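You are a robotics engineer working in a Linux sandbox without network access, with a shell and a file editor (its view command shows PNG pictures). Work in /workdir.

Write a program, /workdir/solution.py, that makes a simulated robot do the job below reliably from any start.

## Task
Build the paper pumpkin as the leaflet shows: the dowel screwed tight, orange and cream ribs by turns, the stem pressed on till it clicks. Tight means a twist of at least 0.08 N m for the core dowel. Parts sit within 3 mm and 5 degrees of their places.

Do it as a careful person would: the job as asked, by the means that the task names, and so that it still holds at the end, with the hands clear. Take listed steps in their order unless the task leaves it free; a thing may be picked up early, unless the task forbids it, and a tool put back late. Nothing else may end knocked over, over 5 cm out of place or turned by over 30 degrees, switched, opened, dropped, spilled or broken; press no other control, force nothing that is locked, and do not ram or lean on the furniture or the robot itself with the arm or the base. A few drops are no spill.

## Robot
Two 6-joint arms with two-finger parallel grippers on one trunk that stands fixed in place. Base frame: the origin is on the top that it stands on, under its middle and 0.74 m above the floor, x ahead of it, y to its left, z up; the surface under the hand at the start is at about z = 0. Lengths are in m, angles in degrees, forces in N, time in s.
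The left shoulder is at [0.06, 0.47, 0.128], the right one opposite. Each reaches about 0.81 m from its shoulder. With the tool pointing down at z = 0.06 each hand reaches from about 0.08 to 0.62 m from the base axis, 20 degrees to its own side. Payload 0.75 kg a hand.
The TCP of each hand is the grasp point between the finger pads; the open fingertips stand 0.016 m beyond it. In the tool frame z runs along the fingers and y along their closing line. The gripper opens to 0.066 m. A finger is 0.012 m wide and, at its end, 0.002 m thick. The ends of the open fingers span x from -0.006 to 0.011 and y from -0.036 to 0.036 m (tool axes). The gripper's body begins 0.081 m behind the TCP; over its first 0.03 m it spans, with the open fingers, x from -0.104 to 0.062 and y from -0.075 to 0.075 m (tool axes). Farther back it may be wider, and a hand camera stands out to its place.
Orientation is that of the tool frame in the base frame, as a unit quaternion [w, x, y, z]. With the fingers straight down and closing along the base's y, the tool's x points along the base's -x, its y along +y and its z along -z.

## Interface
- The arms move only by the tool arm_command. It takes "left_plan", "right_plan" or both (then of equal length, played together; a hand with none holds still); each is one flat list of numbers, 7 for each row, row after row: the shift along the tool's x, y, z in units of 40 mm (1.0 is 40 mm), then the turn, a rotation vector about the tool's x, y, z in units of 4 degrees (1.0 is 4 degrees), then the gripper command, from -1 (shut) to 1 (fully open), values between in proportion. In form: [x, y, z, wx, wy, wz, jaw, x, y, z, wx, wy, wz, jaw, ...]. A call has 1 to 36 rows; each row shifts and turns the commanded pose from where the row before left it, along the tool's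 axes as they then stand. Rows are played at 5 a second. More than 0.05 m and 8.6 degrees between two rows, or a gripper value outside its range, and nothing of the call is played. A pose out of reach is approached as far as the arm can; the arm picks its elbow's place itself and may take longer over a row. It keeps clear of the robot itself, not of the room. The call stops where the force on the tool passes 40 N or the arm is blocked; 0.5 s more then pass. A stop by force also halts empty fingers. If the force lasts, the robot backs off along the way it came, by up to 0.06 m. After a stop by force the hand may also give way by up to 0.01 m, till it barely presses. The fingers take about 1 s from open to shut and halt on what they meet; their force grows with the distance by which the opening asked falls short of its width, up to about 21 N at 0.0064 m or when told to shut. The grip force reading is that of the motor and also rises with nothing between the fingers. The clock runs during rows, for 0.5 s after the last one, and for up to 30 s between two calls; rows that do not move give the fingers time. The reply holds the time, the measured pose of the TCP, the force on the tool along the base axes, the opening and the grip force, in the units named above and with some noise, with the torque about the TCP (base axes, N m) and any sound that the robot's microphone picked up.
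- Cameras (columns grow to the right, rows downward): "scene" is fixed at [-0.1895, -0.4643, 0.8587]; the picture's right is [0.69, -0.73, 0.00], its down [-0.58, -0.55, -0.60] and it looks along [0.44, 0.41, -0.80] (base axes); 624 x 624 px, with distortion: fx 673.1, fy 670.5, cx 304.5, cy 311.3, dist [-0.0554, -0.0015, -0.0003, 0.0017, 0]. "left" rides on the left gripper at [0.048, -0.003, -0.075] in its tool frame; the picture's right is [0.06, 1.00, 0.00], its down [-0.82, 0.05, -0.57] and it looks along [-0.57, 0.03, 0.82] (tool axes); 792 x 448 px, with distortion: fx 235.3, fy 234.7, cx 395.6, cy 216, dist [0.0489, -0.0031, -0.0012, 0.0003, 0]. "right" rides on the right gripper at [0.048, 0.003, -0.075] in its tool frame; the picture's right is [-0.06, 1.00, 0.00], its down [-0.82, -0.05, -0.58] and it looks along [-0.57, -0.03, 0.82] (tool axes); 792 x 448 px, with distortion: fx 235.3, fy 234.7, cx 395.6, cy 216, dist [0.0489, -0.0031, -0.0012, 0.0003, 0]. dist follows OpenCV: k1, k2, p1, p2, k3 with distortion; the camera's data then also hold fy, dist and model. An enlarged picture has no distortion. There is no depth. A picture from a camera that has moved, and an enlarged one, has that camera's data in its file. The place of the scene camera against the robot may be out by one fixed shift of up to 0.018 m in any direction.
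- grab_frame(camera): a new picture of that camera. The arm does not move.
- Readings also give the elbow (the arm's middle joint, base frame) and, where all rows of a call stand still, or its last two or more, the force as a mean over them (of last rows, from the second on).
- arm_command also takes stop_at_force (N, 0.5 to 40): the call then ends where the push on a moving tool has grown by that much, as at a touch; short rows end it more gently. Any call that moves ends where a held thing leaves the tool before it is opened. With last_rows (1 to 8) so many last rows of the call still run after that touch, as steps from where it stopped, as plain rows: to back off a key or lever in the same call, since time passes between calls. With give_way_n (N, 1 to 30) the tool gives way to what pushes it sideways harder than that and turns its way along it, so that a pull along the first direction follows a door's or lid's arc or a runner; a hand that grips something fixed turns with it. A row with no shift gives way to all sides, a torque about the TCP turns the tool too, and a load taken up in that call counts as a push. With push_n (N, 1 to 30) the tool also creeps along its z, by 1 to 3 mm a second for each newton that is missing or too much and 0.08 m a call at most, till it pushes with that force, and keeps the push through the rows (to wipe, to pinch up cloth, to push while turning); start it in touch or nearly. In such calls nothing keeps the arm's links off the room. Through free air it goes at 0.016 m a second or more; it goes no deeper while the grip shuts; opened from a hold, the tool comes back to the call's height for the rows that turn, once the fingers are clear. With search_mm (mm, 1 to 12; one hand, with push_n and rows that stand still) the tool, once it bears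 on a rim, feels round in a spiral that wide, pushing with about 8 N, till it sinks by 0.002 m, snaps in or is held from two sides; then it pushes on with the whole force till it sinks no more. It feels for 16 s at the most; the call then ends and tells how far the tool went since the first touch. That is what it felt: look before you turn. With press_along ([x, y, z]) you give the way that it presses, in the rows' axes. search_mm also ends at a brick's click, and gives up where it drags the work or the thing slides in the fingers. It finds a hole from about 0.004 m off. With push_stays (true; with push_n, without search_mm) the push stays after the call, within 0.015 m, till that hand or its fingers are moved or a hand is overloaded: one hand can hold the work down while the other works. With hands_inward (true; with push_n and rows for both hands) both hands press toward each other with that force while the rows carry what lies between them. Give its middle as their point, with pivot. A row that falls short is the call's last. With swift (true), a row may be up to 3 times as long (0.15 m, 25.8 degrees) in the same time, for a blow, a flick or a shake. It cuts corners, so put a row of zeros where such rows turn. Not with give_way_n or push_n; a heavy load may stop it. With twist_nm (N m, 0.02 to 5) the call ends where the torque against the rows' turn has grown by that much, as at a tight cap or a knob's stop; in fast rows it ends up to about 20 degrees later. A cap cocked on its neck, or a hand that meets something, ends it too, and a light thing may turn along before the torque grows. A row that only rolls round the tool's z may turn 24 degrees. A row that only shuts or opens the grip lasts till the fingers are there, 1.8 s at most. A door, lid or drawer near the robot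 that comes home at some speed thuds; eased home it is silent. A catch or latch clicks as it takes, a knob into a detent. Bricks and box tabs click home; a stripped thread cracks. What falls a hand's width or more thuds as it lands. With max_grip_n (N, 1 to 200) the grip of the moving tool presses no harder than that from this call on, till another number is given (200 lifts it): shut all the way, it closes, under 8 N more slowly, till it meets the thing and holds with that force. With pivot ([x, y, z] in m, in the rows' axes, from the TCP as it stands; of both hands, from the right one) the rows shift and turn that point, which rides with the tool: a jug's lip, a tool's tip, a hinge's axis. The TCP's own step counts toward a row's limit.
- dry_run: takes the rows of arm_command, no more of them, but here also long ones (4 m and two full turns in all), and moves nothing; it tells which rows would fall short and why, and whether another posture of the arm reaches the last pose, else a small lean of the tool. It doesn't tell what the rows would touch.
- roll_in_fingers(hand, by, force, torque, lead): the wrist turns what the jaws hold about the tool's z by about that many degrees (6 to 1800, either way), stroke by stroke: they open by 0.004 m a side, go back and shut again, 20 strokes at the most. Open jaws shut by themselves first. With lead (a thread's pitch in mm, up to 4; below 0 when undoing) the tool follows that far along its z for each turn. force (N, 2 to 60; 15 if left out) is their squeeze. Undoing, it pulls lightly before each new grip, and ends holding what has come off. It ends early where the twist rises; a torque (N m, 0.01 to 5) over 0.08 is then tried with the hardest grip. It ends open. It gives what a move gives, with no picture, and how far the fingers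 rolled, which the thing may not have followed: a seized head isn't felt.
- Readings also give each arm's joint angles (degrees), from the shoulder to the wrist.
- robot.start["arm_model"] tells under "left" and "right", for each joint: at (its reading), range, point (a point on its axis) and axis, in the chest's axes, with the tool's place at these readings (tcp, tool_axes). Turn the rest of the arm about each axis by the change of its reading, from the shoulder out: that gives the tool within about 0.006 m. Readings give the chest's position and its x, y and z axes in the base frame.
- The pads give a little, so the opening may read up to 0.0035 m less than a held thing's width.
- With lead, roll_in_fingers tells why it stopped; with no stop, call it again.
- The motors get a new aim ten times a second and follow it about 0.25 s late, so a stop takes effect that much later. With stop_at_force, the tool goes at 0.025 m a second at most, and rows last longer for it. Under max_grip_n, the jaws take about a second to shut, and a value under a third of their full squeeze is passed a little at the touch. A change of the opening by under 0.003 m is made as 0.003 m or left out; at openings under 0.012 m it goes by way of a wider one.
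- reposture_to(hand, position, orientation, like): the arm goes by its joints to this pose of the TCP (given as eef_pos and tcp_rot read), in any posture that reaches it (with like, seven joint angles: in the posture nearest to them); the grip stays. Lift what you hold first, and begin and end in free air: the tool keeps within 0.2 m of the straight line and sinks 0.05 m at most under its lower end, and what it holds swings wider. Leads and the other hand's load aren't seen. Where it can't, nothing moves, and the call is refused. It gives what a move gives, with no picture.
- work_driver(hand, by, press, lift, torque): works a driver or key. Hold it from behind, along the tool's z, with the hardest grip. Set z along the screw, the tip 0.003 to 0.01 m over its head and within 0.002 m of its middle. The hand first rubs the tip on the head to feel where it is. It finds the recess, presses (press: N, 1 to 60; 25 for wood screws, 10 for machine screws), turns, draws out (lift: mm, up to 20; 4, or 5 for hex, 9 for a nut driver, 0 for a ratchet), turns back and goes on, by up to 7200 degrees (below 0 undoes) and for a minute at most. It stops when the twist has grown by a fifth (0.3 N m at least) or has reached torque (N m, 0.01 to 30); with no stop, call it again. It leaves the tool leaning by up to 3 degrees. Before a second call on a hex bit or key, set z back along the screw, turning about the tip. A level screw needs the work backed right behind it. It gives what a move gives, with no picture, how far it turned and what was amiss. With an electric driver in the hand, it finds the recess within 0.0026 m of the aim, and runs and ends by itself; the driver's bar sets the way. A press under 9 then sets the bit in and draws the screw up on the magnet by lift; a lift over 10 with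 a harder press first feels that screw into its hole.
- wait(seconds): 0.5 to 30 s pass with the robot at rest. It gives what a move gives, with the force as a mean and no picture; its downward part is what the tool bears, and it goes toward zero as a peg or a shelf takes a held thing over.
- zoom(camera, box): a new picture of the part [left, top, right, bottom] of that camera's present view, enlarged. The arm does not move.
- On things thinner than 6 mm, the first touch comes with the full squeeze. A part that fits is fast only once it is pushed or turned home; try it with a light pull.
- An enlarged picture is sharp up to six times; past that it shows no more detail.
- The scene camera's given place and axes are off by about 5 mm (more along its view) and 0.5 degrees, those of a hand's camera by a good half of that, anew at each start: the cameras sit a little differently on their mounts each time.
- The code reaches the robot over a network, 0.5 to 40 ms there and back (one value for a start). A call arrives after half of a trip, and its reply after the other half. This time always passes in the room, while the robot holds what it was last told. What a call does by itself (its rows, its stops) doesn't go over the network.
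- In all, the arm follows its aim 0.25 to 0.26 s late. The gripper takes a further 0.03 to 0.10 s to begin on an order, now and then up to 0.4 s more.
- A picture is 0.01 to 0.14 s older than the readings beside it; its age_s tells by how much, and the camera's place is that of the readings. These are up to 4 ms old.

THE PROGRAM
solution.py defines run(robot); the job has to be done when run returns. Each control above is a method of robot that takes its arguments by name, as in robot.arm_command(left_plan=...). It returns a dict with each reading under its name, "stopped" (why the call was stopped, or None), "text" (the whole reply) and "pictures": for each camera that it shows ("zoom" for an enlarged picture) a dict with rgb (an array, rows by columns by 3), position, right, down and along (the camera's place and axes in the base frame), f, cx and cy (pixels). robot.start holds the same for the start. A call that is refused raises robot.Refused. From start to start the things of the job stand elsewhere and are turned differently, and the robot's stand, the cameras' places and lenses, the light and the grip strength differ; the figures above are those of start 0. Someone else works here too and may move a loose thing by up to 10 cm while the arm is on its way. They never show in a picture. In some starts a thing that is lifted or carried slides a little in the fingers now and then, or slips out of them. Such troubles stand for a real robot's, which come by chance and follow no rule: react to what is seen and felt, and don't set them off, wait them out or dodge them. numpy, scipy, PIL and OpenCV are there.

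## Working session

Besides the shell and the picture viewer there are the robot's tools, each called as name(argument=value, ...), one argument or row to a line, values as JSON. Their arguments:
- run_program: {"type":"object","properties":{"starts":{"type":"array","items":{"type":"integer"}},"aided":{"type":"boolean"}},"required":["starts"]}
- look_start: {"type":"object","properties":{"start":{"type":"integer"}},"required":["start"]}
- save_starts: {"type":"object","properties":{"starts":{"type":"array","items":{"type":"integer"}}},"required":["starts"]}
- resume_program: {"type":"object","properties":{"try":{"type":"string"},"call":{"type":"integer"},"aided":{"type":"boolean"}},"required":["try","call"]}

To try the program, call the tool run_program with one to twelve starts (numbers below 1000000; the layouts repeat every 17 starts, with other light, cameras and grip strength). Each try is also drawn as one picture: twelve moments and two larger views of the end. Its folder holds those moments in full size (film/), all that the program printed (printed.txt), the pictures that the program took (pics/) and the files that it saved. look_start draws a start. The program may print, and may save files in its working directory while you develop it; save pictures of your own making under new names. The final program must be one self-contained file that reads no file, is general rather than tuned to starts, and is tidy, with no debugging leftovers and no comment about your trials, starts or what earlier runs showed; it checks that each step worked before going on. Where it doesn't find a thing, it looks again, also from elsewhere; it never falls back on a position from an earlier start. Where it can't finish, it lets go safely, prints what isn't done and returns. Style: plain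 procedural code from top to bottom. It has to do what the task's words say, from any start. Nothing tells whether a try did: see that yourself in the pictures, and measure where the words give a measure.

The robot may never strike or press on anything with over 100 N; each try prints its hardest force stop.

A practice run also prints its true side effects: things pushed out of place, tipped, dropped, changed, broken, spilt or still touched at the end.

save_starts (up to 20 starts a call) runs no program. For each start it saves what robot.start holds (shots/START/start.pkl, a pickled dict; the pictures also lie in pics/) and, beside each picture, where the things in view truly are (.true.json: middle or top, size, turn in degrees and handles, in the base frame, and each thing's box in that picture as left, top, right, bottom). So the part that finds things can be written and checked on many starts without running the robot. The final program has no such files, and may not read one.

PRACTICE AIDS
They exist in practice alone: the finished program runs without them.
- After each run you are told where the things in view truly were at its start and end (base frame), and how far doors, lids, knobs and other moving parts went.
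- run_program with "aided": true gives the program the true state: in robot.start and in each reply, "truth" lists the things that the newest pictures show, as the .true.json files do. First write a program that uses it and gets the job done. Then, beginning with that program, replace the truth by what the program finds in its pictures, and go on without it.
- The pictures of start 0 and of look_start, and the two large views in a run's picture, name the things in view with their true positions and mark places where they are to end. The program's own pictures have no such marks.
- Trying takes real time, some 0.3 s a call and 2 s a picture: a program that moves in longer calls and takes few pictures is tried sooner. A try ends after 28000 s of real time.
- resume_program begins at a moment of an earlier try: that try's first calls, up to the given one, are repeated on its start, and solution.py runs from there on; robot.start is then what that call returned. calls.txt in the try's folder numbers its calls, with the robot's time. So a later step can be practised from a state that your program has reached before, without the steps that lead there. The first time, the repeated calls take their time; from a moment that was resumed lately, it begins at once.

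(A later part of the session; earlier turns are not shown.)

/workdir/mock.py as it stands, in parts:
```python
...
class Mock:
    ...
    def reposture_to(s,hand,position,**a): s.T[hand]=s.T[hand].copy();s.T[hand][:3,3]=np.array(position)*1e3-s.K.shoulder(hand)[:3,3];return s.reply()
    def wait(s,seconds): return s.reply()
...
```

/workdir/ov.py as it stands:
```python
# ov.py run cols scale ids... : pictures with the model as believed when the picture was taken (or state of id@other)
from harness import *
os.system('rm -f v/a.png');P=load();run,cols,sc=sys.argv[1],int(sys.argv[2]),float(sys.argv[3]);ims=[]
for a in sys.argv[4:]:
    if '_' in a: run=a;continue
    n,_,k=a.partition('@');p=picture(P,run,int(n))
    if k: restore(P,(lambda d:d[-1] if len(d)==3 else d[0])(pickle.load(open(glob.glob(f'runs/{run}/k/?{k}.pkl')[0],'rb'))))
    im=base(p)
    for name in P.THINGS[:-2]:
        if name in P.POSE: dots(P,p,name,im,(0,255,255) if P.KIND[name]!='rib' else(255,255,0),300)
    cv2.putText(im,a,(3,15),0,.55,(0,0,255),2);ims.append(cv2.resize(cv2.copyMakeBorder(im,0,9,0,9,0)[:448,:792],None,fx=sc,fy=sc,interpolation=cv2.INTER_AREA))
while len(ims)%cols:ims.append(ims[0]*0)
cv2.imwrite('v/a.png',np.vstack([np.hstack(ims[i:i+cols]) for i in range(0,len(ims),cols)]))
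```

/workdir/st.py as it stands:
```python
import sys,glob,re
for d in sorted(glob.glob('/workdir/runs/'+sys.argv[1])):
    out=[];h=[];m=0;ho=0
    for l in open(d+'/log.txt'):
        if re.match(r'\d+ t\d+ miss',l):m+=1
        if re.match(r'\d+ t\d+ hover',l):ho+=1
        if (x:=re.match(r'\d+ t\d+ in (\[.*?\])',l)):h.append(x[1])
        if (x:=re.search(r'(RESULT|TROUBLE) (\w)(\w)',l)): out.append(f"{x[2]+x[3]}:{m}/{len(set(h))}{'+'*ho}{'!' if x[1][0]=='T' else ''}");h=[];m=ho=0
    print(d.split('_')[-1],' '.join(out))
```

run_program(
  starts=[900000,200,201,202,203,204,205,206,207,208,209,210],
)

```text
start 900000: the program ran to its end; ended at 930 s after 587 calls; force stops 0; side effects: none; picture: runs/048_start900000/film.png
truly, at the start (base frame, m): pumpkin plinth middle [0.28, -0.028, 0.016], turned -66.0 degrees; orange pumpkin rib middle [0.237, 0.158, 0.062], turned -90.0 degrees; cream pumpkin rib middle [0.237, -0.248, 0.062], turned -90.0 degrees; orange pumpkin rib middle [0.28, 0.158, 0.062], turned -90.0 degrees; cream pumpkin rib middle [0.28, -0.248, 0.062], turned -90.0 degrees; orange pumpkin rib middle [0.323, 0.158, 0.062], turned -90.0 degrees; cream pumpkin rib middle [0.323, -0.248, 0.062], turned -90.0 degrees; orange pumpkin rib middle [0.366, 0.158, 0.062], turned -90.0 degrees; cream pumpkin rib middle [0.366, -0.248, 0.062], turned -90.0 degrees; orange pumpkin rib middle [0.409, 0.158, 0.062], turned -90.0 degrees; cream pumpkin rib middle [0.409, -0.248, 0.062], turned -90.0 degrees; pumpkin crown middle [0.402, 0.326, 0.018], turned 22.0 degrees; pumpkin leaf middle [0.205, -0.38, 0.014], turned -53.0 degrees; pumpkin leaf middle [0.323, -0.353, 0.022], turned -90.0 degrees; core dowel middle [0.368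, 0.27, 0.07], turned 90.0 degrees; pumpkin stem middle [0.396, -0.428, 0.017], turned 126.0 degrees
truly, at the end (base frame, m): pumpkin plinth middle [0.217, 0.004, 0.016], turned -64.0 degrees; orange pumpkin rib middle [0.18, -0.032, 0.064], turned -136.0 degrees; cream pumpkin rib middle [0.263, -0.021, 0.064], turned -28.0 degrees; orange pumpkin rib middle [0.171, 0.029, 0.064], turned 152.0 degrees; cream pumpkin rib middle [0.166, -0.003, 0.064], turned -173.0 degrees; orange pumpkin rib middle [0.269, 0.011, 0.064], turned 7.0 degrees; cream pumpkin rib middle [0.197, 0.052, 0.064], turned 116.0 degrees; orange pumpkin rib middle [0.24, -0.043, 0.064], turned -64.0 degrees; cream pumpkin rib middle [0.255, 0.04, 0.064], turned 44.0 degrees; orange pumpkin rib middle [0.226, 0.055, 0.064], turned 80.0 degrees; cream pumpkin rib middle [0.208, -0.047, 0.064], turned -100.0 degrees; pumpkin crown middle [0.217, 0.004, 0.124], turned -64.0 degrees; pumpkin leaf middle [0.242, -0.009, 0.132], turned -28.0 degrees; pumpkin leaf middle [0.191, -0.008, 0.14], turned -154.0 degrees; core dowel middle [0.217, 0.004, 0.086], turned 52.0 degrees; pumpkin stem middle [0.217, 0.004, 0.162], turned -162.0 degrees
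Trying again: the left arm was stopped.
The pumpkin is built.

start 200: the program ran to its end; ended at 981 s after 641 calls; force stops 0; side effects: none; picture: runs/048_start200/film.png
truly, at the start (base frame, m): pumpkin plinth middle [0.324, -0.04, 0.016], turned -100.0 degrees; orange pumpkin rib middle [0.254, 0.158, 0.062], turned -87.0 degrees; cream pumpkin rib middle [0.22, -0.269, 0.062], turned -81.0 degrees; orange pumpkin rib middle [0.297, 0.16, 0.062], turned -87.0 degrees; cream pumpkin rib middle [0.262, -0.262, 0.062], turned -81.0 degrees; orange pumpkin rib middle [0.34, 0.162, 0.062], turned -87.0 degrees; cream pumpkin rib middle [0.305, -0.255, 0.062], turned -81.0 degrees; orange pumpkin rib middle [0.383, 0.164, 0.062], turned -87.0 degrees; cream pumpkin rib middle [0.347, -0.248, 0.062], turned -81.0 degrees; orange pumpkin rib middle [0.426, 0.166, 0.062], turned -87.0 degrees; cream pumpkin rib middle [0.389, -0.241, 0.062], turned -81.0 degrees; pumpkin crown middle [0.168, 0.096, 0.004], turned -147.0 degrees; pumpkin leaf middle [0.253, -0.408, 0.021], turned 127.0 degrees; pumpkin leaf middle [0.322, -0.358, 0.022], turned -81.0 degrees; core dowel middle [0.38, 0.276, 0.07], turned 93.0 degrees; pumpkin stem middle [0.478, -0.404, 0.017], turned -87.0 degrees
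truly, at the end (base frame, m): pumpkin plinth middle [0.209, 0.005, 0.016], turned -101.0 degrees; orange pumpkin rib middle [0.17, -0.03, 0.064], turned -137.0 degrees; cream pumpkin rib middle [0.254, -0.021, 0.064], turned -29.0 degrees; orange pumpkin rib middle [0.26, 0.011, 0.064], turned 7.0 degrees; cream pumpkin rib middle [0.247, 0.04, 0.064], turned 43.0 degrees; orange pumpkin rib middle [0.163, 0.03, 0.064], turned 151.0 degrees; cream pumpkin rib middle [0.186, 0.052, 0.064], turned 115.0 degrees; orange pumpkin rib middle [0.231, -0.043, 0.064], turned -65.0 degrees; cream pumpkin rib middle [0.156, -0.002, 0.064], turned -173.0 degrees; orange pumpkin rib middle [0.219, 0.056, 0.064], turned 79.0 degrees; cream pumpkin rib middle [0.198, -0.047, 0.064], turned -101.0 degrees; pumpkin crown middle [0.208, 0.005, 0.124], turned -173.0 degrees; pumpkin leaf middle [0.196, 0.03, 0.132], turned 116.0 degrees; pumpkin leaf middle [0.237, 0.0, 0.14], turned -10.0 degrees; core dowel middle [0.209, 0.005, 0.086], turned 52.0 degrees; pumpkin stem middle [0.209, 0.005, 0.162], turned -25.0 degrees
The pumpkin is built.

start 201: the program ran to its end; ended at 1148 s after 693 calls; force stops 0; side effects: none; picture: runs/048_start201/film.png
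truly, at the start (base frame, m): pumpkin plinth middle [0.337, -0.057, 0.016], turned -98.0 degrees; orange pumpkin rib middle [0.228, 0.166, 0.062], turned -92.0 degrees; cream pumpkin rib middle [0.193, -0.286, 0.062], turned -69.0 degrees; orange pumpkin rib middle [0.271, 0.165, 0.062], turned -92.0 degrees; cream pumpkin rib middle [0.233, -0.271, 0.062], turned -69.0 degrees; orange pumpkin rib middle [0.314, 0.163, 0.062], turned -92.0 degrees; cream pumpkin rib middle [0.273, -0.255, 0.062], turned -69.0 degrees; orange pumpkin rib middle [0.357, 0.161, 0.062], turned -92.0 degrees; cream pumpkin rib middle [0.313, -0.239, 0.062], turned -69.0 degrees; orange pumpkin rib middle [0.4, 0.159, 0.062], turned -92.0 degrees; cream pumpkin rib middle [0.353, -0.223, 0.062], turned -69.0 degrees; pumpkin crown middle [0.314, 0.078, 0.004], turned -104.0 degrees; pumpkin leaf middle [0.219, -0.474, 0.01], turned -91.0 degrees; pumpkin leaf middle [0.311, -0.353, 0.022], turned -69.0 degrees; core dowel middle [0.364, 0.273, 0.07], turned 88.0 degrees; pumpkin stem middle [0.395, -0.359, 0.035], turned 7.0 degrees
truly, at the end (base frame, m): pumpkin plinth middle [0.213, 0.006, 0.016], turned -99.0 degrees; orange pumpkin rib middle [0.175, -0.031, 0.064], turned -135.0 degrees; cream pumpkin rib middle [0.259, -0.018, 0.064], turned -27.0 degrees; orange pumpkin rib middle [0.166, 0.03, 0.064], turned 153.0 degrees; cream pumpkin rib middle [0.161, -0.002, 0.064], turned -171.0 degrees; orange pumpkin rib middle [0.264, 0.014, 0.064], turned 8.0 degrees; cream pumpkin rib middle [0.189, 0.052, 0.064], turned 117.0 degrees; orange pumpkin rib middle [0.236, -0.041, 0.064], turned -63.0 degrees; cream pumpkin rib middle [0.25, 0.042, 0.064], turned 45.0 degrees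; orange pumpkin rib middle [0.221, 0.057, 0.064], turned 81.0 degrees; cream pumpkin rib middle [0.204, -0.045, 0.064], turned -99.0 degrees; pumpkin crown middle [0.212, 0.006, 0.124], turned -134.0 degrees; pumpkin leaf middle [0.187, -0.007, 0.14], turned -153.0 degrees; pumpkin leaf middle [0.237, -0.007, 0.132], turned -28.0 degrees; core dowel middle [0.213, 0.006, 0.086], turned -92.0 degrees; pumpkin stem middle [0.213, 0.006, 0.162], turned 65.0 degrees
The pumpkin is built.

start 202: the program ran to its end; ended at 1036 s after 647 calls; force stops 0; side effects: none; picture: runs/048_start202/film.png
truly, at the start (base frame, m): pumpkin plinth middle [0.397, -0.076, 0.016], turned -68.0 degrees; orange pumpkin rib middle [0.296, 0.148, 0.062], turned -80.0 degrees; cream pumpkin rib middle [0.256, -0.26, 0.062], turned -84.0 degrees; orange pumpkin rib middle [0.338, 0.156, 0.062], turned -80.0 degrees; cream pumpkin rib middle [0.299, -0.256, 0.062], turned -84.0 degrees; orange pumpkin rib middle [0.381, 0.163, 0.062], turned -80.0 degrees; cream pumpkin rib middle [0.342, -0.252, 0.062], turned -84.0 degrees; orange pumpkin rib middle [0.423, 0.17, 0.062], turned -80.0 degrees; cream pumpkin rib middle [0.384, -0.247, 0.062], turned -84.0 degrees; orange pumpkin rib middle [0.465, 0.177, 0.062], turned -80.0 degrees; cream pumpkin rib middle [0.427, -0.243, 0.062], turned -84.0 degrees; pumpkin crown middle [0.195, 0.019, 0.004], turned -60.0 degrees; pumpkin leaf middle [0.282, -0.363, 0.022], turned -84.0 degrees; pumpkin leaf middle [0.352, -0.356, 0.022], turned -84.0 degrees; core dowel middle [0.406, 0.281, 0.07], turned 100.0 degrees; pumpkin stem middle [0.553, -0.296, 0.017], turned 47.0 degrees
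truly, at the end (base frame, m): pumpkin plinth middle [0.215, 0.002, 0.016], turned -69.0 degrees; orange pumpkin rib middle [0.174, -0.03, 0.064], turned -142.0 degrees; cream pumpkin rib middle [0.258, -0.027, 0.064], turned -34.0 degrees; orange pumpkin rib middle [0.267, 0.005, 0.064], turned 2.0 degrees; cream pumpkin rib middle [0.254, 0.037, 0.064], turned 39.0 degrees; orange pumpkin rib middle [0.171, 0.031, 0.064], turned 147.0 degrees; cream pumpkin rib middle [0.162, 0.0, 0.064], turned -177.0 degrees; orange pumpkin rib middle [0.233, -0.047, 0.064], turned -69.0 degrees; cream pumpkin rib middle [0.199, 0.052, 0.064], turned 111.0 degrees; orange pumpkin rib middle [0.229, 0.052, 0.064], turned 75.0 degrees; cream pumpkin rib middle [0.201, -0.048, 0.064], turned -106.0 degrees; pumpkin crown middle [0.215, 0.002, 0.124], turned -70.0 degrees; pumpkin leaf middle [0.188, -0.009, 0.14], turned -158.0 degrees; pumpkin leaf middle [0.238, -0.013, 0.132], turned -33.0 degrees; core dowel middle [0.215, 0.002, 0.086], turned 47.0 degrees; pumpkin stem middle [0.215, 0.002, 0.162], turned 74.0 degrees
The pumpkin is built.

start 203: the program ran to its end; ended at 1081 s after 647 calls; force stops 0; side effects: none; picture: runs/048_start203/film.png
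truly, at the start (base frame, m): pumpkin plinth middle [0.282, -0.033, 0.016], turned -115.0 degrees; cream pumpkin rib middle [0.262, -0.256, 0.062], turned -95.0 degrees; orange pumpkin rib middle [0.28, 0.158, 0.062], turned -90.0 degrees; cream pumpkin rib middle [0.305, -0.259, 0.062], turned -95.0 degrees; orange pumpkin rib middle [0.323, 0.158, 0.062], turned -90.0 degrees; cream pumpkin rib middle [0.348, -0.263, 0.062], turned -95.0 degrees; orange pumpkin rib middle [0.366, 0.158, 0.062], turned -90.0 degrees; cream pumpkin rib middle [0.391, -0.267, 0.062], turned -95.0 degrees; orange pumpkin rib middle [0.409, 0.158, 0.062], turned -90.0 degrees; cream pumpkin rib middle [0.434, -0.27, 0.062], turned -95.0 degrees; pumpkin crown middle [0.177, 0.195, 0.004], turned -101.0 degrees; pumpkin leaf middle [0.153, -0.359, 0.002], turned 170.0 degrees; pumpkin leaf middle [0.339, -0.368, 0.022], turned -95.0 degrees; core dowel middle [0.368, 0.27, 0.07], turned 90.0 degrees; pumpkin stem middle [0.386, -0.371, 0.035], turned 110.0 degrees; right rib rack middle [0.344, -0.314, 0.014], turned -95.0 degrees
truly, at the end (base frame, m): pumpkin plinth middle [0.21, 0.007, 0.016], turned -118.0 degrees; orange pumpkin rib middle [0.163, -0.016, 0.064], turned -154.0 degrees; cream pumpkin rib middle [0.246, -0.031, 0.064], turned -46.0 degrees; orange pumpkin rib middle [0.217, -0.045, 0.064], turned -82.0 degrees; cream pumpkin rib middle [0.257, 0.029, 0.064], turned 26.0 degrees; orange pumpkin rib middle [0.261, -0.002, 0.064], turned -10.0 degrees; cream pumpkin rib middle [0.159, 0.015, 0.064], turned 170.0 degrees; orange pumpkin rib middle [0.173, 0.044, 0.064], turned 134.0 degrees; cream pumpkin rib middle [0.183, -0.038, 0.064], turned -118.0 degrees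; orange pumpkin rib middle [0.234, 0.053, 0.064], turned 62.0 degrees; cream pumpkin rib middle [0.202, 0.058, 0.064], turned 99.0 degrees; pumpkin crown middle [0.21, 0.006, 0.124], turned -118.0 degrees; pumpkin leaf middle [0.182, 0.002, 0.14], turned -171.0 degrees; pumpkin leaf middle [0.229, -0.014, 0.132], turned -46.0 degrees; core dowel middle [0.21, 0.007, 0.086], turned 28.0 degrees; pumpkin stem middle [0.21, 0.007, 0.162], turned 158.0 degrees
The pumpkin is built.

start 204: the program ran to its end; ended at 1117 s after 649 calls; force stops 0; side effects: none; picture: runs/048_start204/film.png
truly, at the start (base frame, m): pumpkin plinth middle [0.384, -0.026, 0.016], turned -70.0 degrees; orange pumpkin rib middle [0.274, 0.162, 0.062], turned -89.0 degrees; cream pumpkin rib middle [0.317, -0.248, 0.062], turned -90.0 degrees; orange pumpkin rib middle [0.317, 0.163, 0.062], turned -89.0 degrees; cream pumpkin rib middle [0.36, -0.248, 0.062], turned -90.0 degrees; orange pumpkin rib middle [0.36, 0.164, 0.062], turned -89.0 degrees; cream pumpkin rib middle [0.403, -0.248, 0.062], turned -90.0 degrees; orange pumpkin rib middle [0.403, 0.165, 0.062], turned -89.0 degrees; cream pumpkin rib middle [0.446, -0.248, 0.062], turned -90.0 degrees; orange pumpkin rib middle [0.446, 0.166, 0.062], turned -89.0 degrees; cream pumpkin rib middle [0.489, -0.249, 0.062], turned -90.0 degrees; pumpkin crown middle [0.229, 0.055, 0.004], turned -142.0 degrees; pumpkin leaf middle [0.216, -0.343, 0.002], turned -9.0 degrees; pumpkin leaf middle [0.402, -0.353, 0.022], turned -90.0 degrees; core dowel middle [0.402, 0.277, 0.07], turned 91.0 degrees; right rib rack middle [0.403, -0.3, 0.014], turned -90.0 degrees
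truly, at the end (base frame, m): pumpkin plinth middle [0.215, 0.004, 0.016], turned -76.0 degrees; orange pumpkin rib middle [0.171, -0.023, 0.064], turned -149.0 degrees; cream pumpkin rib middle [0.255, -0.03, 0.064], turned -41.0 degrees; orange pumpkin rib middle [0.267, 0.0, 0.064], turned -5.0 degrees; cream pumpkin rib middle [0.26, 0.031, 0.064], turned 31.0 degrees; orange pumpkin rib middle [0.175, 0.038, 0.064], turned 140.0 degrees; cream pumpkin rib middle [0.163, 0.009, 0.064], turned 176.0 degrees; orange pumpkin rib middle [0.235, 0.053, 0.064], turned 68.0 degrees; cream pumpkin rib middle [0.195, -0.044, 0.064], turned -112.0 degrees; orange pumpkin rib middle [0.228, -0.046, 0.064], turned -76.0 degrees; cream pumpkin rib middle [0.203, 0.055, 0.064], turned 104.0 degrees; pumpkin crown middle [0.215, 0.004, 0.124], turned -147.0 degrees; pumpkin leaf middle [0.188, -0.003, 0.14], turned -164.0 degrees; pumpkin leaf middle [0.236, -0.014, 0.132], turned -42.0 degrees; core dowel middle [0.215, 0.004, 0.086], turned 16.0 degrees; pumpkin stem middle [0.215, 0.004, 0.162], turned 55.0 degrees
Trying again: the plinth is not where it was.
Trying again: the plinth is not where it was.
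Giving up: the plinth is not where it was. Not done: the last check.

start 205: the program ran to its end; ended at 1061 s after 650 calls; force stops 0; side effects: none; picture: runs/048_start205/film.png
truly, at the start (base frame, m): pumpkin plinth middle [0.309, -0.056, 0.016], turned -103.0 degrees; orange pumpkin rib middle [0.237, 0.142, 0.062], turned -88.0 degrees; cream pumpkin rib middle [0.221, -0.267, 0.062], turned -81.0 degrees; orange pumpkin rib middle [0.28, 0.144, 0.062], turned -88.0 degrees; cream pumpkin rib middle [0.264, -0.261, 0.062], turned -81.0 degrees; orange pumpkin rib middle [0.323, 0.145, 0.062], turned -88.0 degrees; cream pumpkin rib middle [0.306, -0.254, 0.062], turned -81.0 degrees; orange pumpkin rib middle [0.366, 0.146, 0.062], turned -88.0 degrees; cream pumpkin rib middle [0.349, -0.248, 0.062], turned -81.0 degrees; orange pumpkin rib middle [0.409, 0.148, 0.062], turned -88.0 degrees; cream pumpkin rib middle [0.391, -0.241, 0.062], turned -81.0 degrees; pumpkin crown middle [0.24, 0.311, 0.018], turned -3.0 degrees; pumpkin leaf middle [0.246, -0.444, 0.014], turned -83.0 degrees; pumpkin leaf middle [0.322, -0.358, 0.022], turned -81.0 degrees; core dowel middle [0.364, 0.259, 0.07], turned 92.0 degrees; pumpkin stem middle [0.482, -0.39, 0.017], turned 81.0 degrees
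truly, at the end (base frame, m): pumpkin plinth middle [0.201, -0.008, 0.016], turned -102.0 degrees; orange pumpkin rib middle [0.162, -0.043, 0.064], turned -138.0 degrees; cream pumpkin rib middle [0.245, -0.036, 0.064], turned -30.0 degrees; orange pumpkin rib middle [0.155, 0.018, 0.064], turned 150.0 degrees; cream pumpkin rib middle [0.239, 0.028, 0.064], turned 42.0 degrees; orange pumpkin rib middle [0.253, -0.002, 0.064], turned 6.0 degrees; cream pumpkin rib middle [0.179, 0.04, 0.064], turned 115.0 degrees; orange pumpkin rib middle [0.211, 0.044, 0.064], turned 79.0 degrees; cream pumpkin rib middle [0.149, -0.014, 0.064], turned -173.0 degrees; orange pumpkin rib middle [0.222, -0.056, 0.064], turned -66.0 degrees; cream pumpkin rib middle [0.19, -0.059, 0.064], turned -101.0 degrees; pumpkin crown middle [0.201, -0.008, 0.124], turned -173.0 degrees; pumpkin leaf middle [0.221, 0.011, 0.132], turned 43.0 degrees; pumpkin leaf middle [0.204, -0.036, 0.14], turned -83.0 degrees; core dowel middle [0.201, -0.008, 0.086], turned 105.0 degrees; pumpkin stem middle [0.201, -0.008, 0.162], turned 142.0 degrees
The pumpkin is built.

start 206: the program ran to its end; ended at 994 s after 591 calls; force stops 0; side effects: none; picture: runs/048_start206/film.png
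truly, at the start (base frame, m): pumpkin plinth middle [0.3, -0.072, 0.016], turned -87.0 degrees; orange pumpkin rib middle [0.237, 0.158, 0.062], turned -90.0 degrees; cream pumpkin rib middle [0.237, -0.248, 0.062], turned -90.0 degrees; orange pumpkin rib middle [0.28, 0.158, 0.062], turned -90.0 degrees; cream pumpkin rib middle [0.28, -0.248, 0.062], turned -90.0 degrees; orange pumpkin rib middle [0.323, 0.158, 0.062], turned -90.0 degrees; cream pumpkin rib middle [0.323, -0.248, 0.062], turned -90.0 degrees; orange pumpkin rib middle [0.366, 0.158, 0.062], turned -90.0 degrees; cream pumpkin rib middle [0.366, -0.248, 0.062], turned -90.0 degrees; orange pumpkin rib middle [0.409, 0.158, 0.062], turned -90.0 degrees; cream pumpkin rib middle [0.409, -0.248, 0.062], turned -90.0 degrees; pumpkin crown middle [0.421, 0.056, 0.004], turned 72.0 degrees; pumpkin leaf middle [0.239, -0.374, 0.022], turned 23.0 degrees; pumpkin leaf middle [0.323, -0.353, 0.022], turned -90.0 degrees; core dowel middle [0.368, 0.27, 0.07], turned 90.0 degrees; pumpkin stem middle [0.413, -0.429, 0.017], turned 143.0 degrees
truly, at the end (base frame, m): pumpkin plinth middle [0.216, 0.003, 0.016], turned -88.0 degrees; orange pumpkin rib middle [0.167, -0.015, 0.064], turned -160.0 degrees; cream pumpkin rib middle [0.248, -0.038, 0.064], turned -52.0 degrees; orange pumpkin rib middle [0.266, -0.011, 0.064], turned -16.0 degrees; cream pumpkin rib middle [0.265, 0.021, 0.064], turned 20.0 degrees; orange pumpkin rib middle [0.218, -0.049, 0.064], turned -87.0 degrees; cream pumpkin rib middle [0.166, 0.017, 0.064], turned 164.0 degrees; orange pumpkin rib middle [0.247, 0.045, 0.064], turned 56.0 degrees; cream pumpkin rib middle [0.213, 0.055, 0.064], turned 92.0 degrees; orange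 pumpkin rib middle [0.183, 0.043, 0.064], turned 129.0 degrees; cream pumpkin rib middle [0.184, -0.04, 0.064], turned -124.0 degrees; pumpkin crown middle [0.215, 0.003, 0.124], turned 57.0 degrees; pumpkin leaf middle [0.188, 0.001, 0.14], turned -176.0 degrees; pumpkin leaf middle [0.233, -0.019, 0.132], turned -52.0 degrees; core dowel middle [0.216, 0.003, 0.086], turned 27.0 degrees; pumpkin stem middle [0.216, 0.003, 0.162], turned -147.0 degrees
The pumpkin is built.

start 207: the program ran to its end; ended at 1044 s after 649 calls; force stops 0; side effects: none; picture: runs/048_start207/film.png
truly, at the start (base frame, m): pumpkin plinth middle [0.28, -0.028, 0.016], turned -66.0 degrees; orange pumpkin rib middle [0.237, 0.158, 0.062], turned -90.0 degrees; cream pumpkin rib middle [0.237, -0.248, 0.062], turned -90.0 degrees; orange pumpkin rib middle [0.28, 0.158, 0.062], turned -90.0 degrees; cream pumpkin rib middle [0.28, -0.248, 0.062], turned -90.0 degrees; orange pumpkin rib middle [0.323, 0.158, 0.062], turned -90.0 degrees; cream pumpkin rib middle [0.323, -0.248, 0.062], turned -90.0 degrees; orange pumpkin rib middle [0.366, 0.158, 0.062], turned -90.0 degrees; cream pumpkin rib middle [0.366, -0.248, 0.062], turned -90.0 degrees; orange pumpkin rib middle [0.409, 0.158, 0.062], turned -90.0 degrees; cream pumpkin rib middle [0.409, -0.248, 0.062], turned -90.0 degrees; pumpkin crown middle [0.402, 0.326, 0.018], turned 22.0 degrees; pumpkin leaf middle [0.205, -0.38, 0.014], turned -53.0 degrees; pumpkin leaf middle [0.323, -0.353, 0.022], turned -90.0 degrees; core dowel middle [0.368, 0.27, 0.07], turned 90.0 degrees; pumpkin stem middle [0.396, -0.428, 0.017], turned 126.0 degrees
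truly, at the end (base frame, m): pumpkin plinth middle [0.217, 0.005, 0.016], turned -64.0 degrees; orange pumpkin rib middle [0.178, -0.029, 0.064], turned -136.0 degrees; cream pumpkin rib middle [0.263, -0.019, 0.064], turned -28.0 degrees; orange pumpkin rib middle [0.171, 0.03, 0.064], turned 152.0 degrees; cream pumpkin rib middle [0.165, -0.002, 0.064], turned -172.0 degrees; orange pumpkin rib middle [0.269, 0.012, 0.064], turned 8.0 degrees; cream pumpkin rib middle [0.194, 0.052, 0.064], turned 116.0 degrees; orange pumpkin rib middle [0.24, -0.041, 0.064], turned -64.0 degrees; cream pumpkin rib middle [0.255, 0.041, 0.064], turned 44.0 degrees; orange pumpkin rib middle [0.223, 0.058, 0.064], turned 80.0 degrees; cream pumpkin rib middle [0.208, -0.046, 0.064], turned -100.0 degrees; pumpkin crown middle [0.217, 0.005, 0.124], turned -64.0 degrees; pumpkin leaf middle [0.242, -0.008, 0.132], turned -29.0 degrees; pumpkin leaf middle [0.192, -0.008, 0.14], turned -152.0 degrees; core dowel middle [0.217, 0.005, 0.086], turned 38.0 degrees; pumpkin stem middle [0.217, 0.005, 0.162], turned -169.0 degrees
The pumpkin is built.

start 208: the program ran to its end; ended at 918 s after 559 calls; force stops 0; side effects: none; picture: runs/048_start208/film.png
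truly, at the start (base frame, m): pumpkin plinth middle [0.279, -0.014, 0.016], turned -109.0 degrees; orange pumpkin rib middle [0.257, 0.147, 0.062], turned -88.0 degrees; cream pumpkin rib middle [0.226, -0.225, 0.062], turned -103.0 degrees; orange pumpkin rib middle [0.3, 0.148, 0.062], turned -88.0 degrees; cream pumpkin rib middle [0.268, -0.235, 0.062], turned -103.0 degrees; orange pumpkin rib middle [0.343, 0.15, 0.062], turned -88.0 degrees; cream pumpkin rib middle [0.31, -0.245, 0.062], turned -103.0 degrees; orange pumpkin rib middle [0.386, 0.152, 0.062], turned -88.0 degrees; cream pumpkin rib middle [0.352, -0.255, 0.062], turned -103.0 degrees; orange pumpkin rib middle [0.429, 0.153, 0.062], turned -88.0 degrees; cream pumpkin rib middle [0.394, -0.265, 0.062], turned -103.0 degrees; pumpkin crown middle [0.203, 0.169, 0.004], turned 114.0 degrees; pumpkin leaf middle [0.147, -0.329, 0.002], turned 32.0 degrees; pumpkin leaf middle [0.286, -0.347, 0.022], turned -103.0 degrees; core dowel middle [0.384, 0.264, 0.07], turned 92.0 degrees; pumpkin stem middle [0.379, -0.417, 0.035], turned -133.0 degrees
truly, at the end (base frame, m): pumpkin plinth middle [0.209, 0.004, 0.016], turned -112.0 degrees; orange pumpkin rib middle [0.165, -0.024, 0.064], turned -148.0 degrees; cream pumpkin rib middle [0.19, -0.045, 0.064], turned -112.0 degrees; orange pumpkin rib middle [0.262, 0.0, 0.064], turned -4.0 degrees; cream pumpkin rib middle [0.249, -0.03, 0.064], turned -40.0 degrees; orange pumpkin rib middle [0.222, -0.047, 0.064], turned -76.0 degrees; cream pumpkin rib middle [0.253, 0.032, 0.064], turned 33.0 degrees; orange pumpkin rib middle [0.169, 0.037, 0.064], turned 140.0 degrees; cream pumpkin rib middle [0.157, 0.007, 0.064], turned 176.0 degrees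; orange pumpkin rib middle [0.228, 0.052, 0.064], turned 68.0 degrees; cream pumpkin rib middle [0.196, 0.054, 0.064], turned 104.0 degrees; pumpkin crown middle [0.209, 0.004, 0.124], turned 104.0 degrees; pumpkin leaf middle [0.182, -0.004, 0.139], turned -164.0 degrees; pumpkin leaf middle [0.231, -0.014, 0.132], turned -40.0 degrees; core dowel middle [0.209, 0.004, 0.086], turned 56.0 degrees; pumpkin stem middle [0.209, 0.004, 0.162], turned -78.0 degrees
The pumpkin is built.

start 209: the program ran to its end; ended at 969 s after 592 calls; force stops 0; side effects: none; picture: runs/048_start209/film.png
truly, at the start (base frame, m): pumpkin plinth middle [0.31, -0.032, 0.016], turned -74.0 degrees; orange pumpkin rib middle [0.242, 0.146, 0.062], turned -91.0 degrees; cream pumpkin rib middle [0.252, -0.26, 0.062], turned -88.0 degrees; orange pumpkin rib middle [0.285, 0.145, 0.062], turned -91.0 degrees; cream pumpkin rib middle [0.295, -0.258, 0.062], turned -88.0 degrees; orange pumpkin rib middle [0.328, 0.144, 0.062], turned -91.0 degrees; cream pumpkin rib middle [0.338, -0.257, 0.062], turned -88.0 degrees; orange pumpkin rib middle [0.371, 0.143, 0.062], turned -91.0 degrees; cream pumpkin rib middle [0.381, -0.255, 0.062], turned -88.0 degrees; orange pumpkin rib middle [0.414, 0.142, 0.062], turned -91.0 degrees; cream pumpkin rib middle [0.424, -0.254, 0.062], turned -88.0 degrees; pumpkin crown middle [0.176, 0.243, 0.004], turned 33.0 degrees; pumpkin leaf middle [0.193, -0.327, 0.002], turned 125.0 degrees; pumpkin leaf middle [0.342, -0.362, 0.022], turned -88.0 degrees; core dowel middle [0.375, 0.255, 0.07], turned 89.0 degrees; pumpkin stem middle [0.45, -0.36, 0.035], turned -10.0 degrees
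truly, at the end (base frame, m): pumpkin plinth middle [0.213, -0.004, 0.016], turned -163.0 degrees; orange pumpkin rib middle [0.162, -0.02, 0.064], turned -163.0 degrees; cream pumpkin rib middle [0.243, -0.047, 0.064], turned -55.0 degrees; orange pumpkin rib middle [0.262, -0.021, 0.064], turned -19.0 degrees; cream pumpkin rib middle [0.263, 0.011, 0.064], turned 18.0 degrees; orange pumpkin rib middle [0.244, 0.038, 0.064], turned 53.0 degrees; cream pumpkin rib middle [0.163, 0.013, 0.064], turned 161.0 degrees; orange pumpkin rib middle [0.212, -0.056, 0.064], turned -91.0 degrees; cream pumpkin rib middle [0.213, 0.048, 0.064], turned 89.0 degrees; orange pumpkin rib middle [0.183, 0.038, 0.064], turned 125.0 degrees; cream pumpkin rib middle [0.181, -0.046, 0.064], turned -127.0 degrees; pumpkin crown middle [0.213, -0.004, 0.124], turned 16.0 degrees; pumpkin leaf middle [0.185, -0.005, 0.14], turned -179.0 degrees; pumpkin leaf middle [0.23, -0.027, 0.132], turned -53.0 degrees; core dowel middle [0.213, -0.004, 0.086], turned -46.0 degrees; pumpkin stem middle [0.213, -0.004, 0.162], turned 47.0 degrees
The pumpkin is built.

start 210: the program ran to its end; ended at 996 s after 632 calls; force stops 0; side effects: none; picture: runs/048_start210/film.png
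truly, at the start (base frame, m): pumpkin plinth middle [0.306, -0.072, 0.016], turned -114.0 degrees; orange pumpkin rib middle [0.241, 0.155, 0.062], turned -90.0 degrees; cream pumpkin rib middle [0.238, -0.266, 0.062], turned -83.0 degrees; orange pumpkin rib middle [0.284, 0.155, 0.062], turned -90.0 degrees; cream pumpkin rib middle [0.281, -0.261, 0.062], turned -83.0 degrees; orange pumpkin rib middle [0.327, 0.155, 0.062], turned -90.0 degrees; cream pumpkin rib middle [0.323, -0.256, 0.062], turned -83.0 degrees; orange pumpkin rib middle [0.37, 0.156, 0.062], turned -90.0 degrees; cream pumpkin rib middle [0.366, -0.251, 0.062], turned -83.0 degrees; orange pumpkin rib middle [0.413, 0.156, 0.062], turned -90.0 degrees; cream pumpkin rib middle [0.409, -0.245, 0.062], turned -83.0 degrees; pumpkin crown middle [0.18, 0.13, 0.004], turned -97.0 degrees; pumpkin leaf middle [0.268, -0.436, 0.014], turned 132.0 degrees; pumpkin leaf middle [0.336, -0.36, 0.022], turned -83.0 degrees; core dowel middle [0.371, 0.268, 0.07], turned 90.0 degrees; pumpkin stem middle [0.487, -0.362, 0.017], turned -34.0 degrees
truly, at the end (base frame, m): pumpkin plinth middle [0.218, -0.003, 0.016], turned -127.0 degrees; orange pumpkin rib middle [0.168, -0.019, 0.064], turned -162.0 degrees; cream pumpkin rib middle [0.248, -0.046, 0.064], turned -55.0 degrees; orange pumpkin rib middle [0.267, -0.02, 0.064], turned -18.0 degrees; cream pumpkin rib middle [0.267, 0.012, 0.064], turned 17.0 degrees; orange pumpkin rib middle [0.249, 0.038, 0.064], turned 53.0 degrees; cream pumpkin rib middle [0.168, 0.013, 0.064], turned 162.0 degrees; orange pumpkin rib middle [0.217, -0.055, 0.064], turned -90.0 degrees; cream pumpkin rib middle [0.215, 0.049, 0.064], turned 89.0 degrees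; orange pumpkin rib middle [0.187, 0.039, 0.064], turned 126.0 degrees; cream pumpkin rib middle [0.187, -0.045, 0.064], turned -127.0 degrees; pumpkin crown middle [0.218, -0.004, 0.124], turned -91.0 degrees; pumpkin leaf middle [0.189, -0.004, 0.14], turned -178.0 degrees; pumpkin leaf middle [0.234, -0.026, 0.132], turned -56.0 degrees; core dowel middle [0.218, -0.003, 0.086], turned 41.0 degrees; pumpkin stem middle [0.218, -0.003, 0.162], turned 16.0 degrees
The pumpkin is built.
```

```bash
cd /workdir; grep -h -n "TROUBLE\|stopped in\|leant" runs/048_start900000/log.txt | cut -c1-170; python3 lg.py 048_start900000 0 40 | head -20; echo; python3 lg.py 048_start209 | sed -n '/hold/,/done dowel/p'; python3 st.py '048*'
```

```text
14:13 t21 TEXT arm_command stops so far: 1 / stopped in row 13 (left hand): the arm was blocked; the commanded pose is now the measured one
15:13 t21 TROUBLE calibrate the left arm was stopped
244:167 t339 TEXT arm_command stops so far: 1 / stopped in row 30 (left hand): the torque grew by the amount asked; the commanded pose is now the measured one
262:177 t353 TEXT arm_command stops so far: 1 / stopped in row 3 (left hand): the torque grew by the amount asked; the commanded pose is now the measured one
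== 048_start900000
1 rebase right [0 0.5 -0.3 0 -0.1 0] True 83.4
3 rebase left [0 0.5 -0.3 0 -0.1 0] True 1.9
    5l:pl92 7l:pl91 9l:pl86
10 rebase left [0.0 -1.2 1.3 -0.0 -1.8 0.3] False 1.0
    12l (7) .. le49 le85
13 TEXT arm_command / stopped in row 13 (left hand): the arm was blocked
13 TROUBLE calibrate the left arm was stopped
14 TEXT reposture_to 
14 rebase left [0.3 -0.0 0.2 -0.3 -0.0 -0.5] True 45.0
    16l,18l,20l,22l,24l,26l,28l,30l,32l,34l,36l (24) .. pl89 le95
38 TEXT reposture_to 
38 rebase right [0 0.3 -0.4 -0.0 -0.1 -0.1] True 103.0
    40r:pl92

118 hold [46 40 80 52 79 32] 47.0
    123r (6) .. do89 do89
124 stroke [0.0 0 23.3 -0.0 0.0 0] [215.0 -3.6 -0.0 | yaw -2.3 tilt 0.0] [-4.8 -6.2 6.1]
    131r (6) .. do93 do93
132 stroke [0.1 0.0 22.7 -0.1 0.2 0] [211.6 -4.7 -0.0 | yaw -0.9 tilt 0.0] [2.1 2.4 14.0]
    140r (6) .. do91 do91
141 stroke [0.1 -0.0 21.9 -0.0 0.1 0] [206.4 -5.3 -0.0 | yaw 0.3 tilt 0.0] [-0.8 -1.1 16]
    149r (6) .. do89 do89
150 stroke [0.0 0.0 21.1 -0.0 0.2 0] [204.6 -6.0 -0.0 | yaw 1.2 tilt 0.0] [0.0 1.1 18.6]
155 TEXT arm_command stopped in row 31 (left hand): the torque grew by the amount asked
155 stop at 67.7 [8 7 -14] [0.4 -2.2 0.6]
157 torque [-15 -6 23] [-0.1 -0.9 1.8] 16.8
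158 torque [23 3 -1] [0.1 -5.7 0.9] 35.7
    160r (6) .. do94 do94
161 stroke [0.1 0.0 20.3 -0.0 0.1 0] [197.7 -3.3 -0.0 | yaw -1.6 tilt 0.0] [8 5.8 -4.1]
165 TEXT arm_command stopped in row 11 (left hand): the torque grew by the amount asked
165 stop at 52.7 [1 12 0] [0.4 1.4 0]
167 torque [-2 -3 4] [0 0.3 -1.4] 16.8
168 torque [25 -2 -3] [0.5 -1.9 0.8] 35.7
    170r (6) .. do92 do92
171 stroke [0.0 0.0 20.5 -0.1 0.1 0] [200.8 -1.1 -0.0 | yaw -18.7 tilt 0.0] [1.5 0.8 -2.8]
174 rebase left [-0.2 0.4 -1.4 -0.1 0.2 -0.4] True 53.6
176 rebase right [-0.0 0.2 -0.8 0.4 0.0 -0.0] True 79.5
177 MARK done dowel
start200 do:3/1 or:1/1 or:1/1 or:1/1 or:1/1 or:1/1 cr:1/3++ cr:1/1 cr:1/1 cr:1/1 cr:1/1 cr:1/1 le:1/1 le:1/1 st:1/1 st:0/0 le:0/0 le:0/0 le:0/0 le:0/0 le:0/0 le:0/0 le:0/0 le:0/0
start201 do:4/1 or:1/1 or:1/1 or:1/1 or:1/1 or:1/1 cr:1/4++++ cr:1/1 cr:1/1+ cr:1/1 cr:1/1 cr:1/1 le:1/1 le:1/1 st:4/1 st:0/0 le:0/0 le:0/0 le:0/0 le:0/0 le:0/0 le:0/0
start202 do:3/1 or:1/1 or:1/1 or:1/2+ or:1/1 or:1/1 cr:1/3++ cr:1/1 cr:1/1+ cr:1/1+ cr:1/1 cr:1/1 le:1/1 le:1/1 st:2/1 st:0/0 le:0/0 le:0/0 le:0/0 le:0/0 le:0/0 le:0/0
start203 do:3/2+ or:1/1 or:1/1 or:1/2+ or:1/1 or:1/1 cr:1/2+ cr:1/3++ cr:1/2+ cr:1/4+++ cr:1/1 cr:1/1 le:1/1 le:1/1 st:2/1 st:0/0 le:0/0 le:0/0 le:0/0 le:0/0 le:0/0 le:0/0
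start204 do:3/1 or:1/1 or:1/2+ or:1/1 or:1/1 or:1/1 cr:1/4+++ cr:1/1 cr:1/1 cr:1/4+++ cr:1/1 cr:1/1 le:1/1 le:1/1 st:1/1 st:0/0 le:0/0 le:0/0 le:0/0 st:0/0! st:0/0!
start205 do:2/1 or:1/1 or:1/1 or:1/1 or:1/1 or:1/1 cr:1/5++++ cr:0/0 cr:1/1 cr:1/7++++++ cr:1/1 cr:1/1 cr:1/1 le:1/1 le:1/1 st:1/1 st:0/0 le:0/0 le:0/0
start206 do:2/1 or:1/1 or:1/1 or:1/1 or:1/1 or:1/1 cr:1/1 cr:1/1 cr:1/1 cr:1/1 cr:1/1 cr:2/1 le:1/1 le:1/1 st:1/1 st:0/0 le:0/0 le:0/0 le:0/0 le:0/0 le:0/0 le:0/0
start207 do:2/1 or:1/1 or:1/1 or:1/1 or:1/1 or:1/1 cr:1/2+ cr:1/1 cr:1/1 cr:1/1 cr:1/4+++ cr:1/1 le:1/1 le:1/1 st:1/1 st:0/0 le:0/0 le:0/0 le:0/0 le:0/0 le:0/0 le:0/0
start208 do:2/1 or:1/1 or:1/1 or:1/1 or:1/1 or:1/1 cr:1/1 cr:1/1 cr:1/1 cr:1/1 cr:1/1 cr:1/1 le:1/1 le:1/1 st:1/1 st:0/0 le:0/0 le:0/0
start209 do:2/1 or:2/1 or:1/1 or:1/2+ or:1/1 or:1/2+ cr:1/2+ cr:1/2+ cr:1/1 cr:1/1 cr:1/1 cr:1/1 le:1/1 le:1/1 st:1/1 st:0/0 le:0/0 le:0/0
start210 do:3/1 or:3/1 or:1/1 or:1/3++ or:1/1 or:1/2+ cr:1/1+ cr:1/1 cr:1/1 cr:1/1 cr:1/1 cr:1/1 le:1/1 le:1/1 st:1/1 st:0/0 le:0/0 le:0/0 le:0/0 le:0/0
start900000 ca:0/0! do:3/1 or:1/1 or:1/1 or:1/1 or:1/1 or:1/1 cr:1/1 cr:1/1 cr:1/1 cr:1/1 cr:1/1 cr:1/1 le:1/1 le:1/1 st:1/1 st:0/0 le:0/0 le:0/0
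```

```bash
cd /workdir && n=$(grep "MARK done stem" runs/048_start204/log.txt | cut -d' ' -f1); T=1 python3 lg.py 048_start204 $((n-5)) $((n+22)) | cut -c1-260 | head -24
```

```text
== 048_start204
    624l:pl86 pl86 pl86 626l:st85 st84 st84
627 RESULT stem True [0.3 -0.0 0.0 0.2 0.4 -0.6]
627 MARK done stem
    630l:pl86 632l:le57 le56 le48 le57 le53
633 RESULT leaf 1 False [-0 0 0 0 0 0.3]
    634l:pl71 pl73 pl70 pl73 pl69 pl73 pl67 636l:le48 le50 le46 le51 le46
637 RESULT leaf 2 False [-0 0 0 0 -0 0.9]
    638l:pl61 pl62 pl52 pl63 pl53 pl63 pl52 640l:le39 le61 le60 le53 le34
641 RESULT leaf 1 False [0 0 0 -0 -0 0.3]
    642l:pl60 pl57 pl48 pl57 pl42 pl58 pl43
643 TROUBLE straighten_leaves the plinth is not where it was
    644l:pl53 pl54 pl48 pl54 pl45 pl54 pl45
645 TROUBLE straighten_leaves the plinth is not where it was
    646l:pl49 pl56 pl44 pl56 pl42 pl54 pl42
647 GIVE UP Traceback (most recent call last):
 File "prog.py", line 1890, in run
 persist(straighten_leaves)
 File "prog.py", line 1865, in persist
 return step(*arguments)
 File "prog.py", line 1823, in straighten_leaves
 seen &= inspect(name, (.3, .3, .5, .7, .7, 2))
 File "prog.py", line 1433, in inspect
 raise Trouble('the plinth is not where it was')
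```

```bash
cd /workdir && grep -E "^6(2[4-9]|[34][0-9]) " runs/048_start204/log.txt | awk '{print $1,$2}' | uniq | tr '\n' ';'; python3 ov.py 048_start204 2 0.8 630 631 646 647 >/dev/null; cat > solution.py <<'E'
import numpy as np
def run(robot):
    s=robot.start
    def show(t,r): print(t,r['time'],r['left_eef_pos'],r['left_joint angles'],[l for l in r['text'].split('\n') if not l.startswith(('time:','left_','right_','chest ','left joints','right joints'))])
    z=robot.zoom(camera='left',box=[100,100,400,300]);print([k for k in z if k!='truth'],list(z['pictures']['zoom']),z['text'][:200])
    show('s',s)
    p=np.array(s['left_eef_pos']);sh=np.array([.06,.47,p[2]]);like=list(s['left_joint angles']);like[3]=55
    for f,l in((.92,like),(.92,[64,30,0,55,0,100,64]),(.8,[64,20,0,70,0,90,64]),(.6,[64,0,0,90,0,90,64])):
        try: show(f,robot.reposture_to(hand='left',position=(sh+f*(p-sh)).tolist(),orientation=s['left_tcp_rot'],like=l));show('w',robot.wait(seconds=1))
        except robot.Refused as e: print('ref',e)
E
```

```text
625 t1028;627 t1028;631 t1039;633 t1039;635 t1039;637 t1039;639 t1039;641 t1039;643 t1039;645 t1039;647 t1039;649 t1117;
```

run_program(
  starts=[900000],
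)

```text
start 900000: the program ran to its end; ended at 11 s after 9 calls; force stops 0; side effects: none; picture: runs/049_start900000/film.png
truly, at the start (base frame, m): pumpkin plinth middle [0.28, -0.028, 0.016], turned -66.0 degrees; orange pumpkin rib middle [0.237, 0.158, 0.062], turned -90.0 degrees; cream pumpkin rib middle [0.237, -0.248, 0.062], turned -90.0 degrees; orange pumpkin rib middle [0.28, 0.158, 0.062], turned -90.0 degrees; cream pumpkin rib middle [0.28, -0.248, 0.062], turned -90.0 degrees; orange pumpkin rib middle [0.323, 0.158, 0.062], turned -90.0 degrees; cream pumpkin rib middle [0.323, -0.248, 0.062], turned -90.0 degrees; orange pumpkin rib middle [0.366, 0.158, 0.062], turned -90.0 degrees; cream pumpkin rib middle [0.366, -0.248, 0.062], turned -90.0 degrees; orange pumpkin rib middle [0.409, 0.158, 0.062], turned -90.0 degrees; cream pumpkin rib middle [0.409, -0.248, 0.062], turned -90.0 degrees; pumpkin crown middle [0.402, 0.326, 0.018], turned 22.0 degrees; pumpkin leaf middle [0.205, -0.38, 0.014], turned -53.0 degrees; pumpkin leaf middle [0.323, -0.353, 0.022], turned -90.0 degrees; core dowel middle [0.368, 0.27, 0.07], turned 90.0 degrees; pumpkin stem middle [0.396, -0.428, 0.017], turned 126.0 degrees
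truly, at the end (base frame, m): pumpkin plinth middle [0.28, -0.028, 0.016], turned -66.0 degrees; orange pumpkin rib middle [0.237, 0.158, 0.062], turned -90.0 degrees; cream pumpkin rib middle [0.237, -0.248, 0.062], turned -90.0 degrees; orange pumpkin rib middle [0.28, 0.158, 0.062], turned -90.0 degrees; cream pumpkin rib middle [0.28, -0.248, 0.062], turned -90.0 degrees; orange pumpkin rib middle [0.323, 0.158, 0.062], turned -90.0 degrees; cream pumpkin rib middle [0.323, -0.248, 0.062], turned -90.0 degrees; orange pumpkin rib middle [0.366, 0.158, 0.062], turned -90.0 degrees; cream pumpkin rib middle [0.366, -0.248, 0.062], turned -90.0 degrees; orange pumpkin rib middle [0.409, 0.158, 0.062], turned -90.0 degrees; cream pumpkin rib middle [0.409, -0.248, 0.062], turned -90.0 degrees; pumpkin crown middle [0.402, 0.326, 0.018], turned 22.0 degrees; pumpkin leaf middle [0.205, -0.38, 0.014], turned -53.0 degrees; pumpkin leaf middle [0.323, -0.353, 0.022], turned -90.0 degrees; core dowel middle [0.368, 0.27, 0.07], turned 90.0 degrees; pumpkin stem middle [0.396, -0.428, 0.017], turned 126.0 degrees
['stopped', 'text', '2.25 times; it has an f, cx and cy of its own', 'pictures'] ['position', 'right', 'down', 'along', 'f', 'cx', 'cy', 'age_s', 'rgb'] 2.25 times; it has an f, cx and cy of its own
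s 0.0 [0.2904, -0.0111, 0.2057] [64.4, 52.0, 0.0, 10.3, 0.1, 119.2, 64.3] []
0.92 1.6 [0.2848, -0.0001, 0.211] [64.4, 55.5, 0.0, 1.9, 0.1, 126.2, 64.3] []
w 3.1 [0.2849, -0.0001, 0.211] [64.4, 55.5, 0.0, 1.8, 0.1, 126.2, 64.3] []
0.92 3.9 [0.2849, -0.0001, 0.211] [64.4, 55.6, 0.0, 1.8, 0.1, 126.2, 64.3] []
w 5.4 [0.2849, -0.0001, 0.211] [64.4, 55.6, 0.0, 1.7, 0.1, 126.3, 64.3] []
0.8 6.6 [0.2849, -0.0001, 0.211] [64.4, 55.6, 0.0, 1.7, 0.1, 126.3, 64.3] []
w 8.1 [0.2849, -0.0002, 0.2109] [64.4, 55.6, 0.0, 1.6, 0.1, 126.3, 64.3] []
0.6 9.3 [0.2844, 0.001, 0.2112] [64.4, 55.6, 0.0, 1.7, 0.1, 126.7, 64.3] []
w 10.8 [0.2843, 0.001, 0.2117] [64.4, 55.6, 0.0, 1.6, 0.1, 126.7, 64.3] []
```

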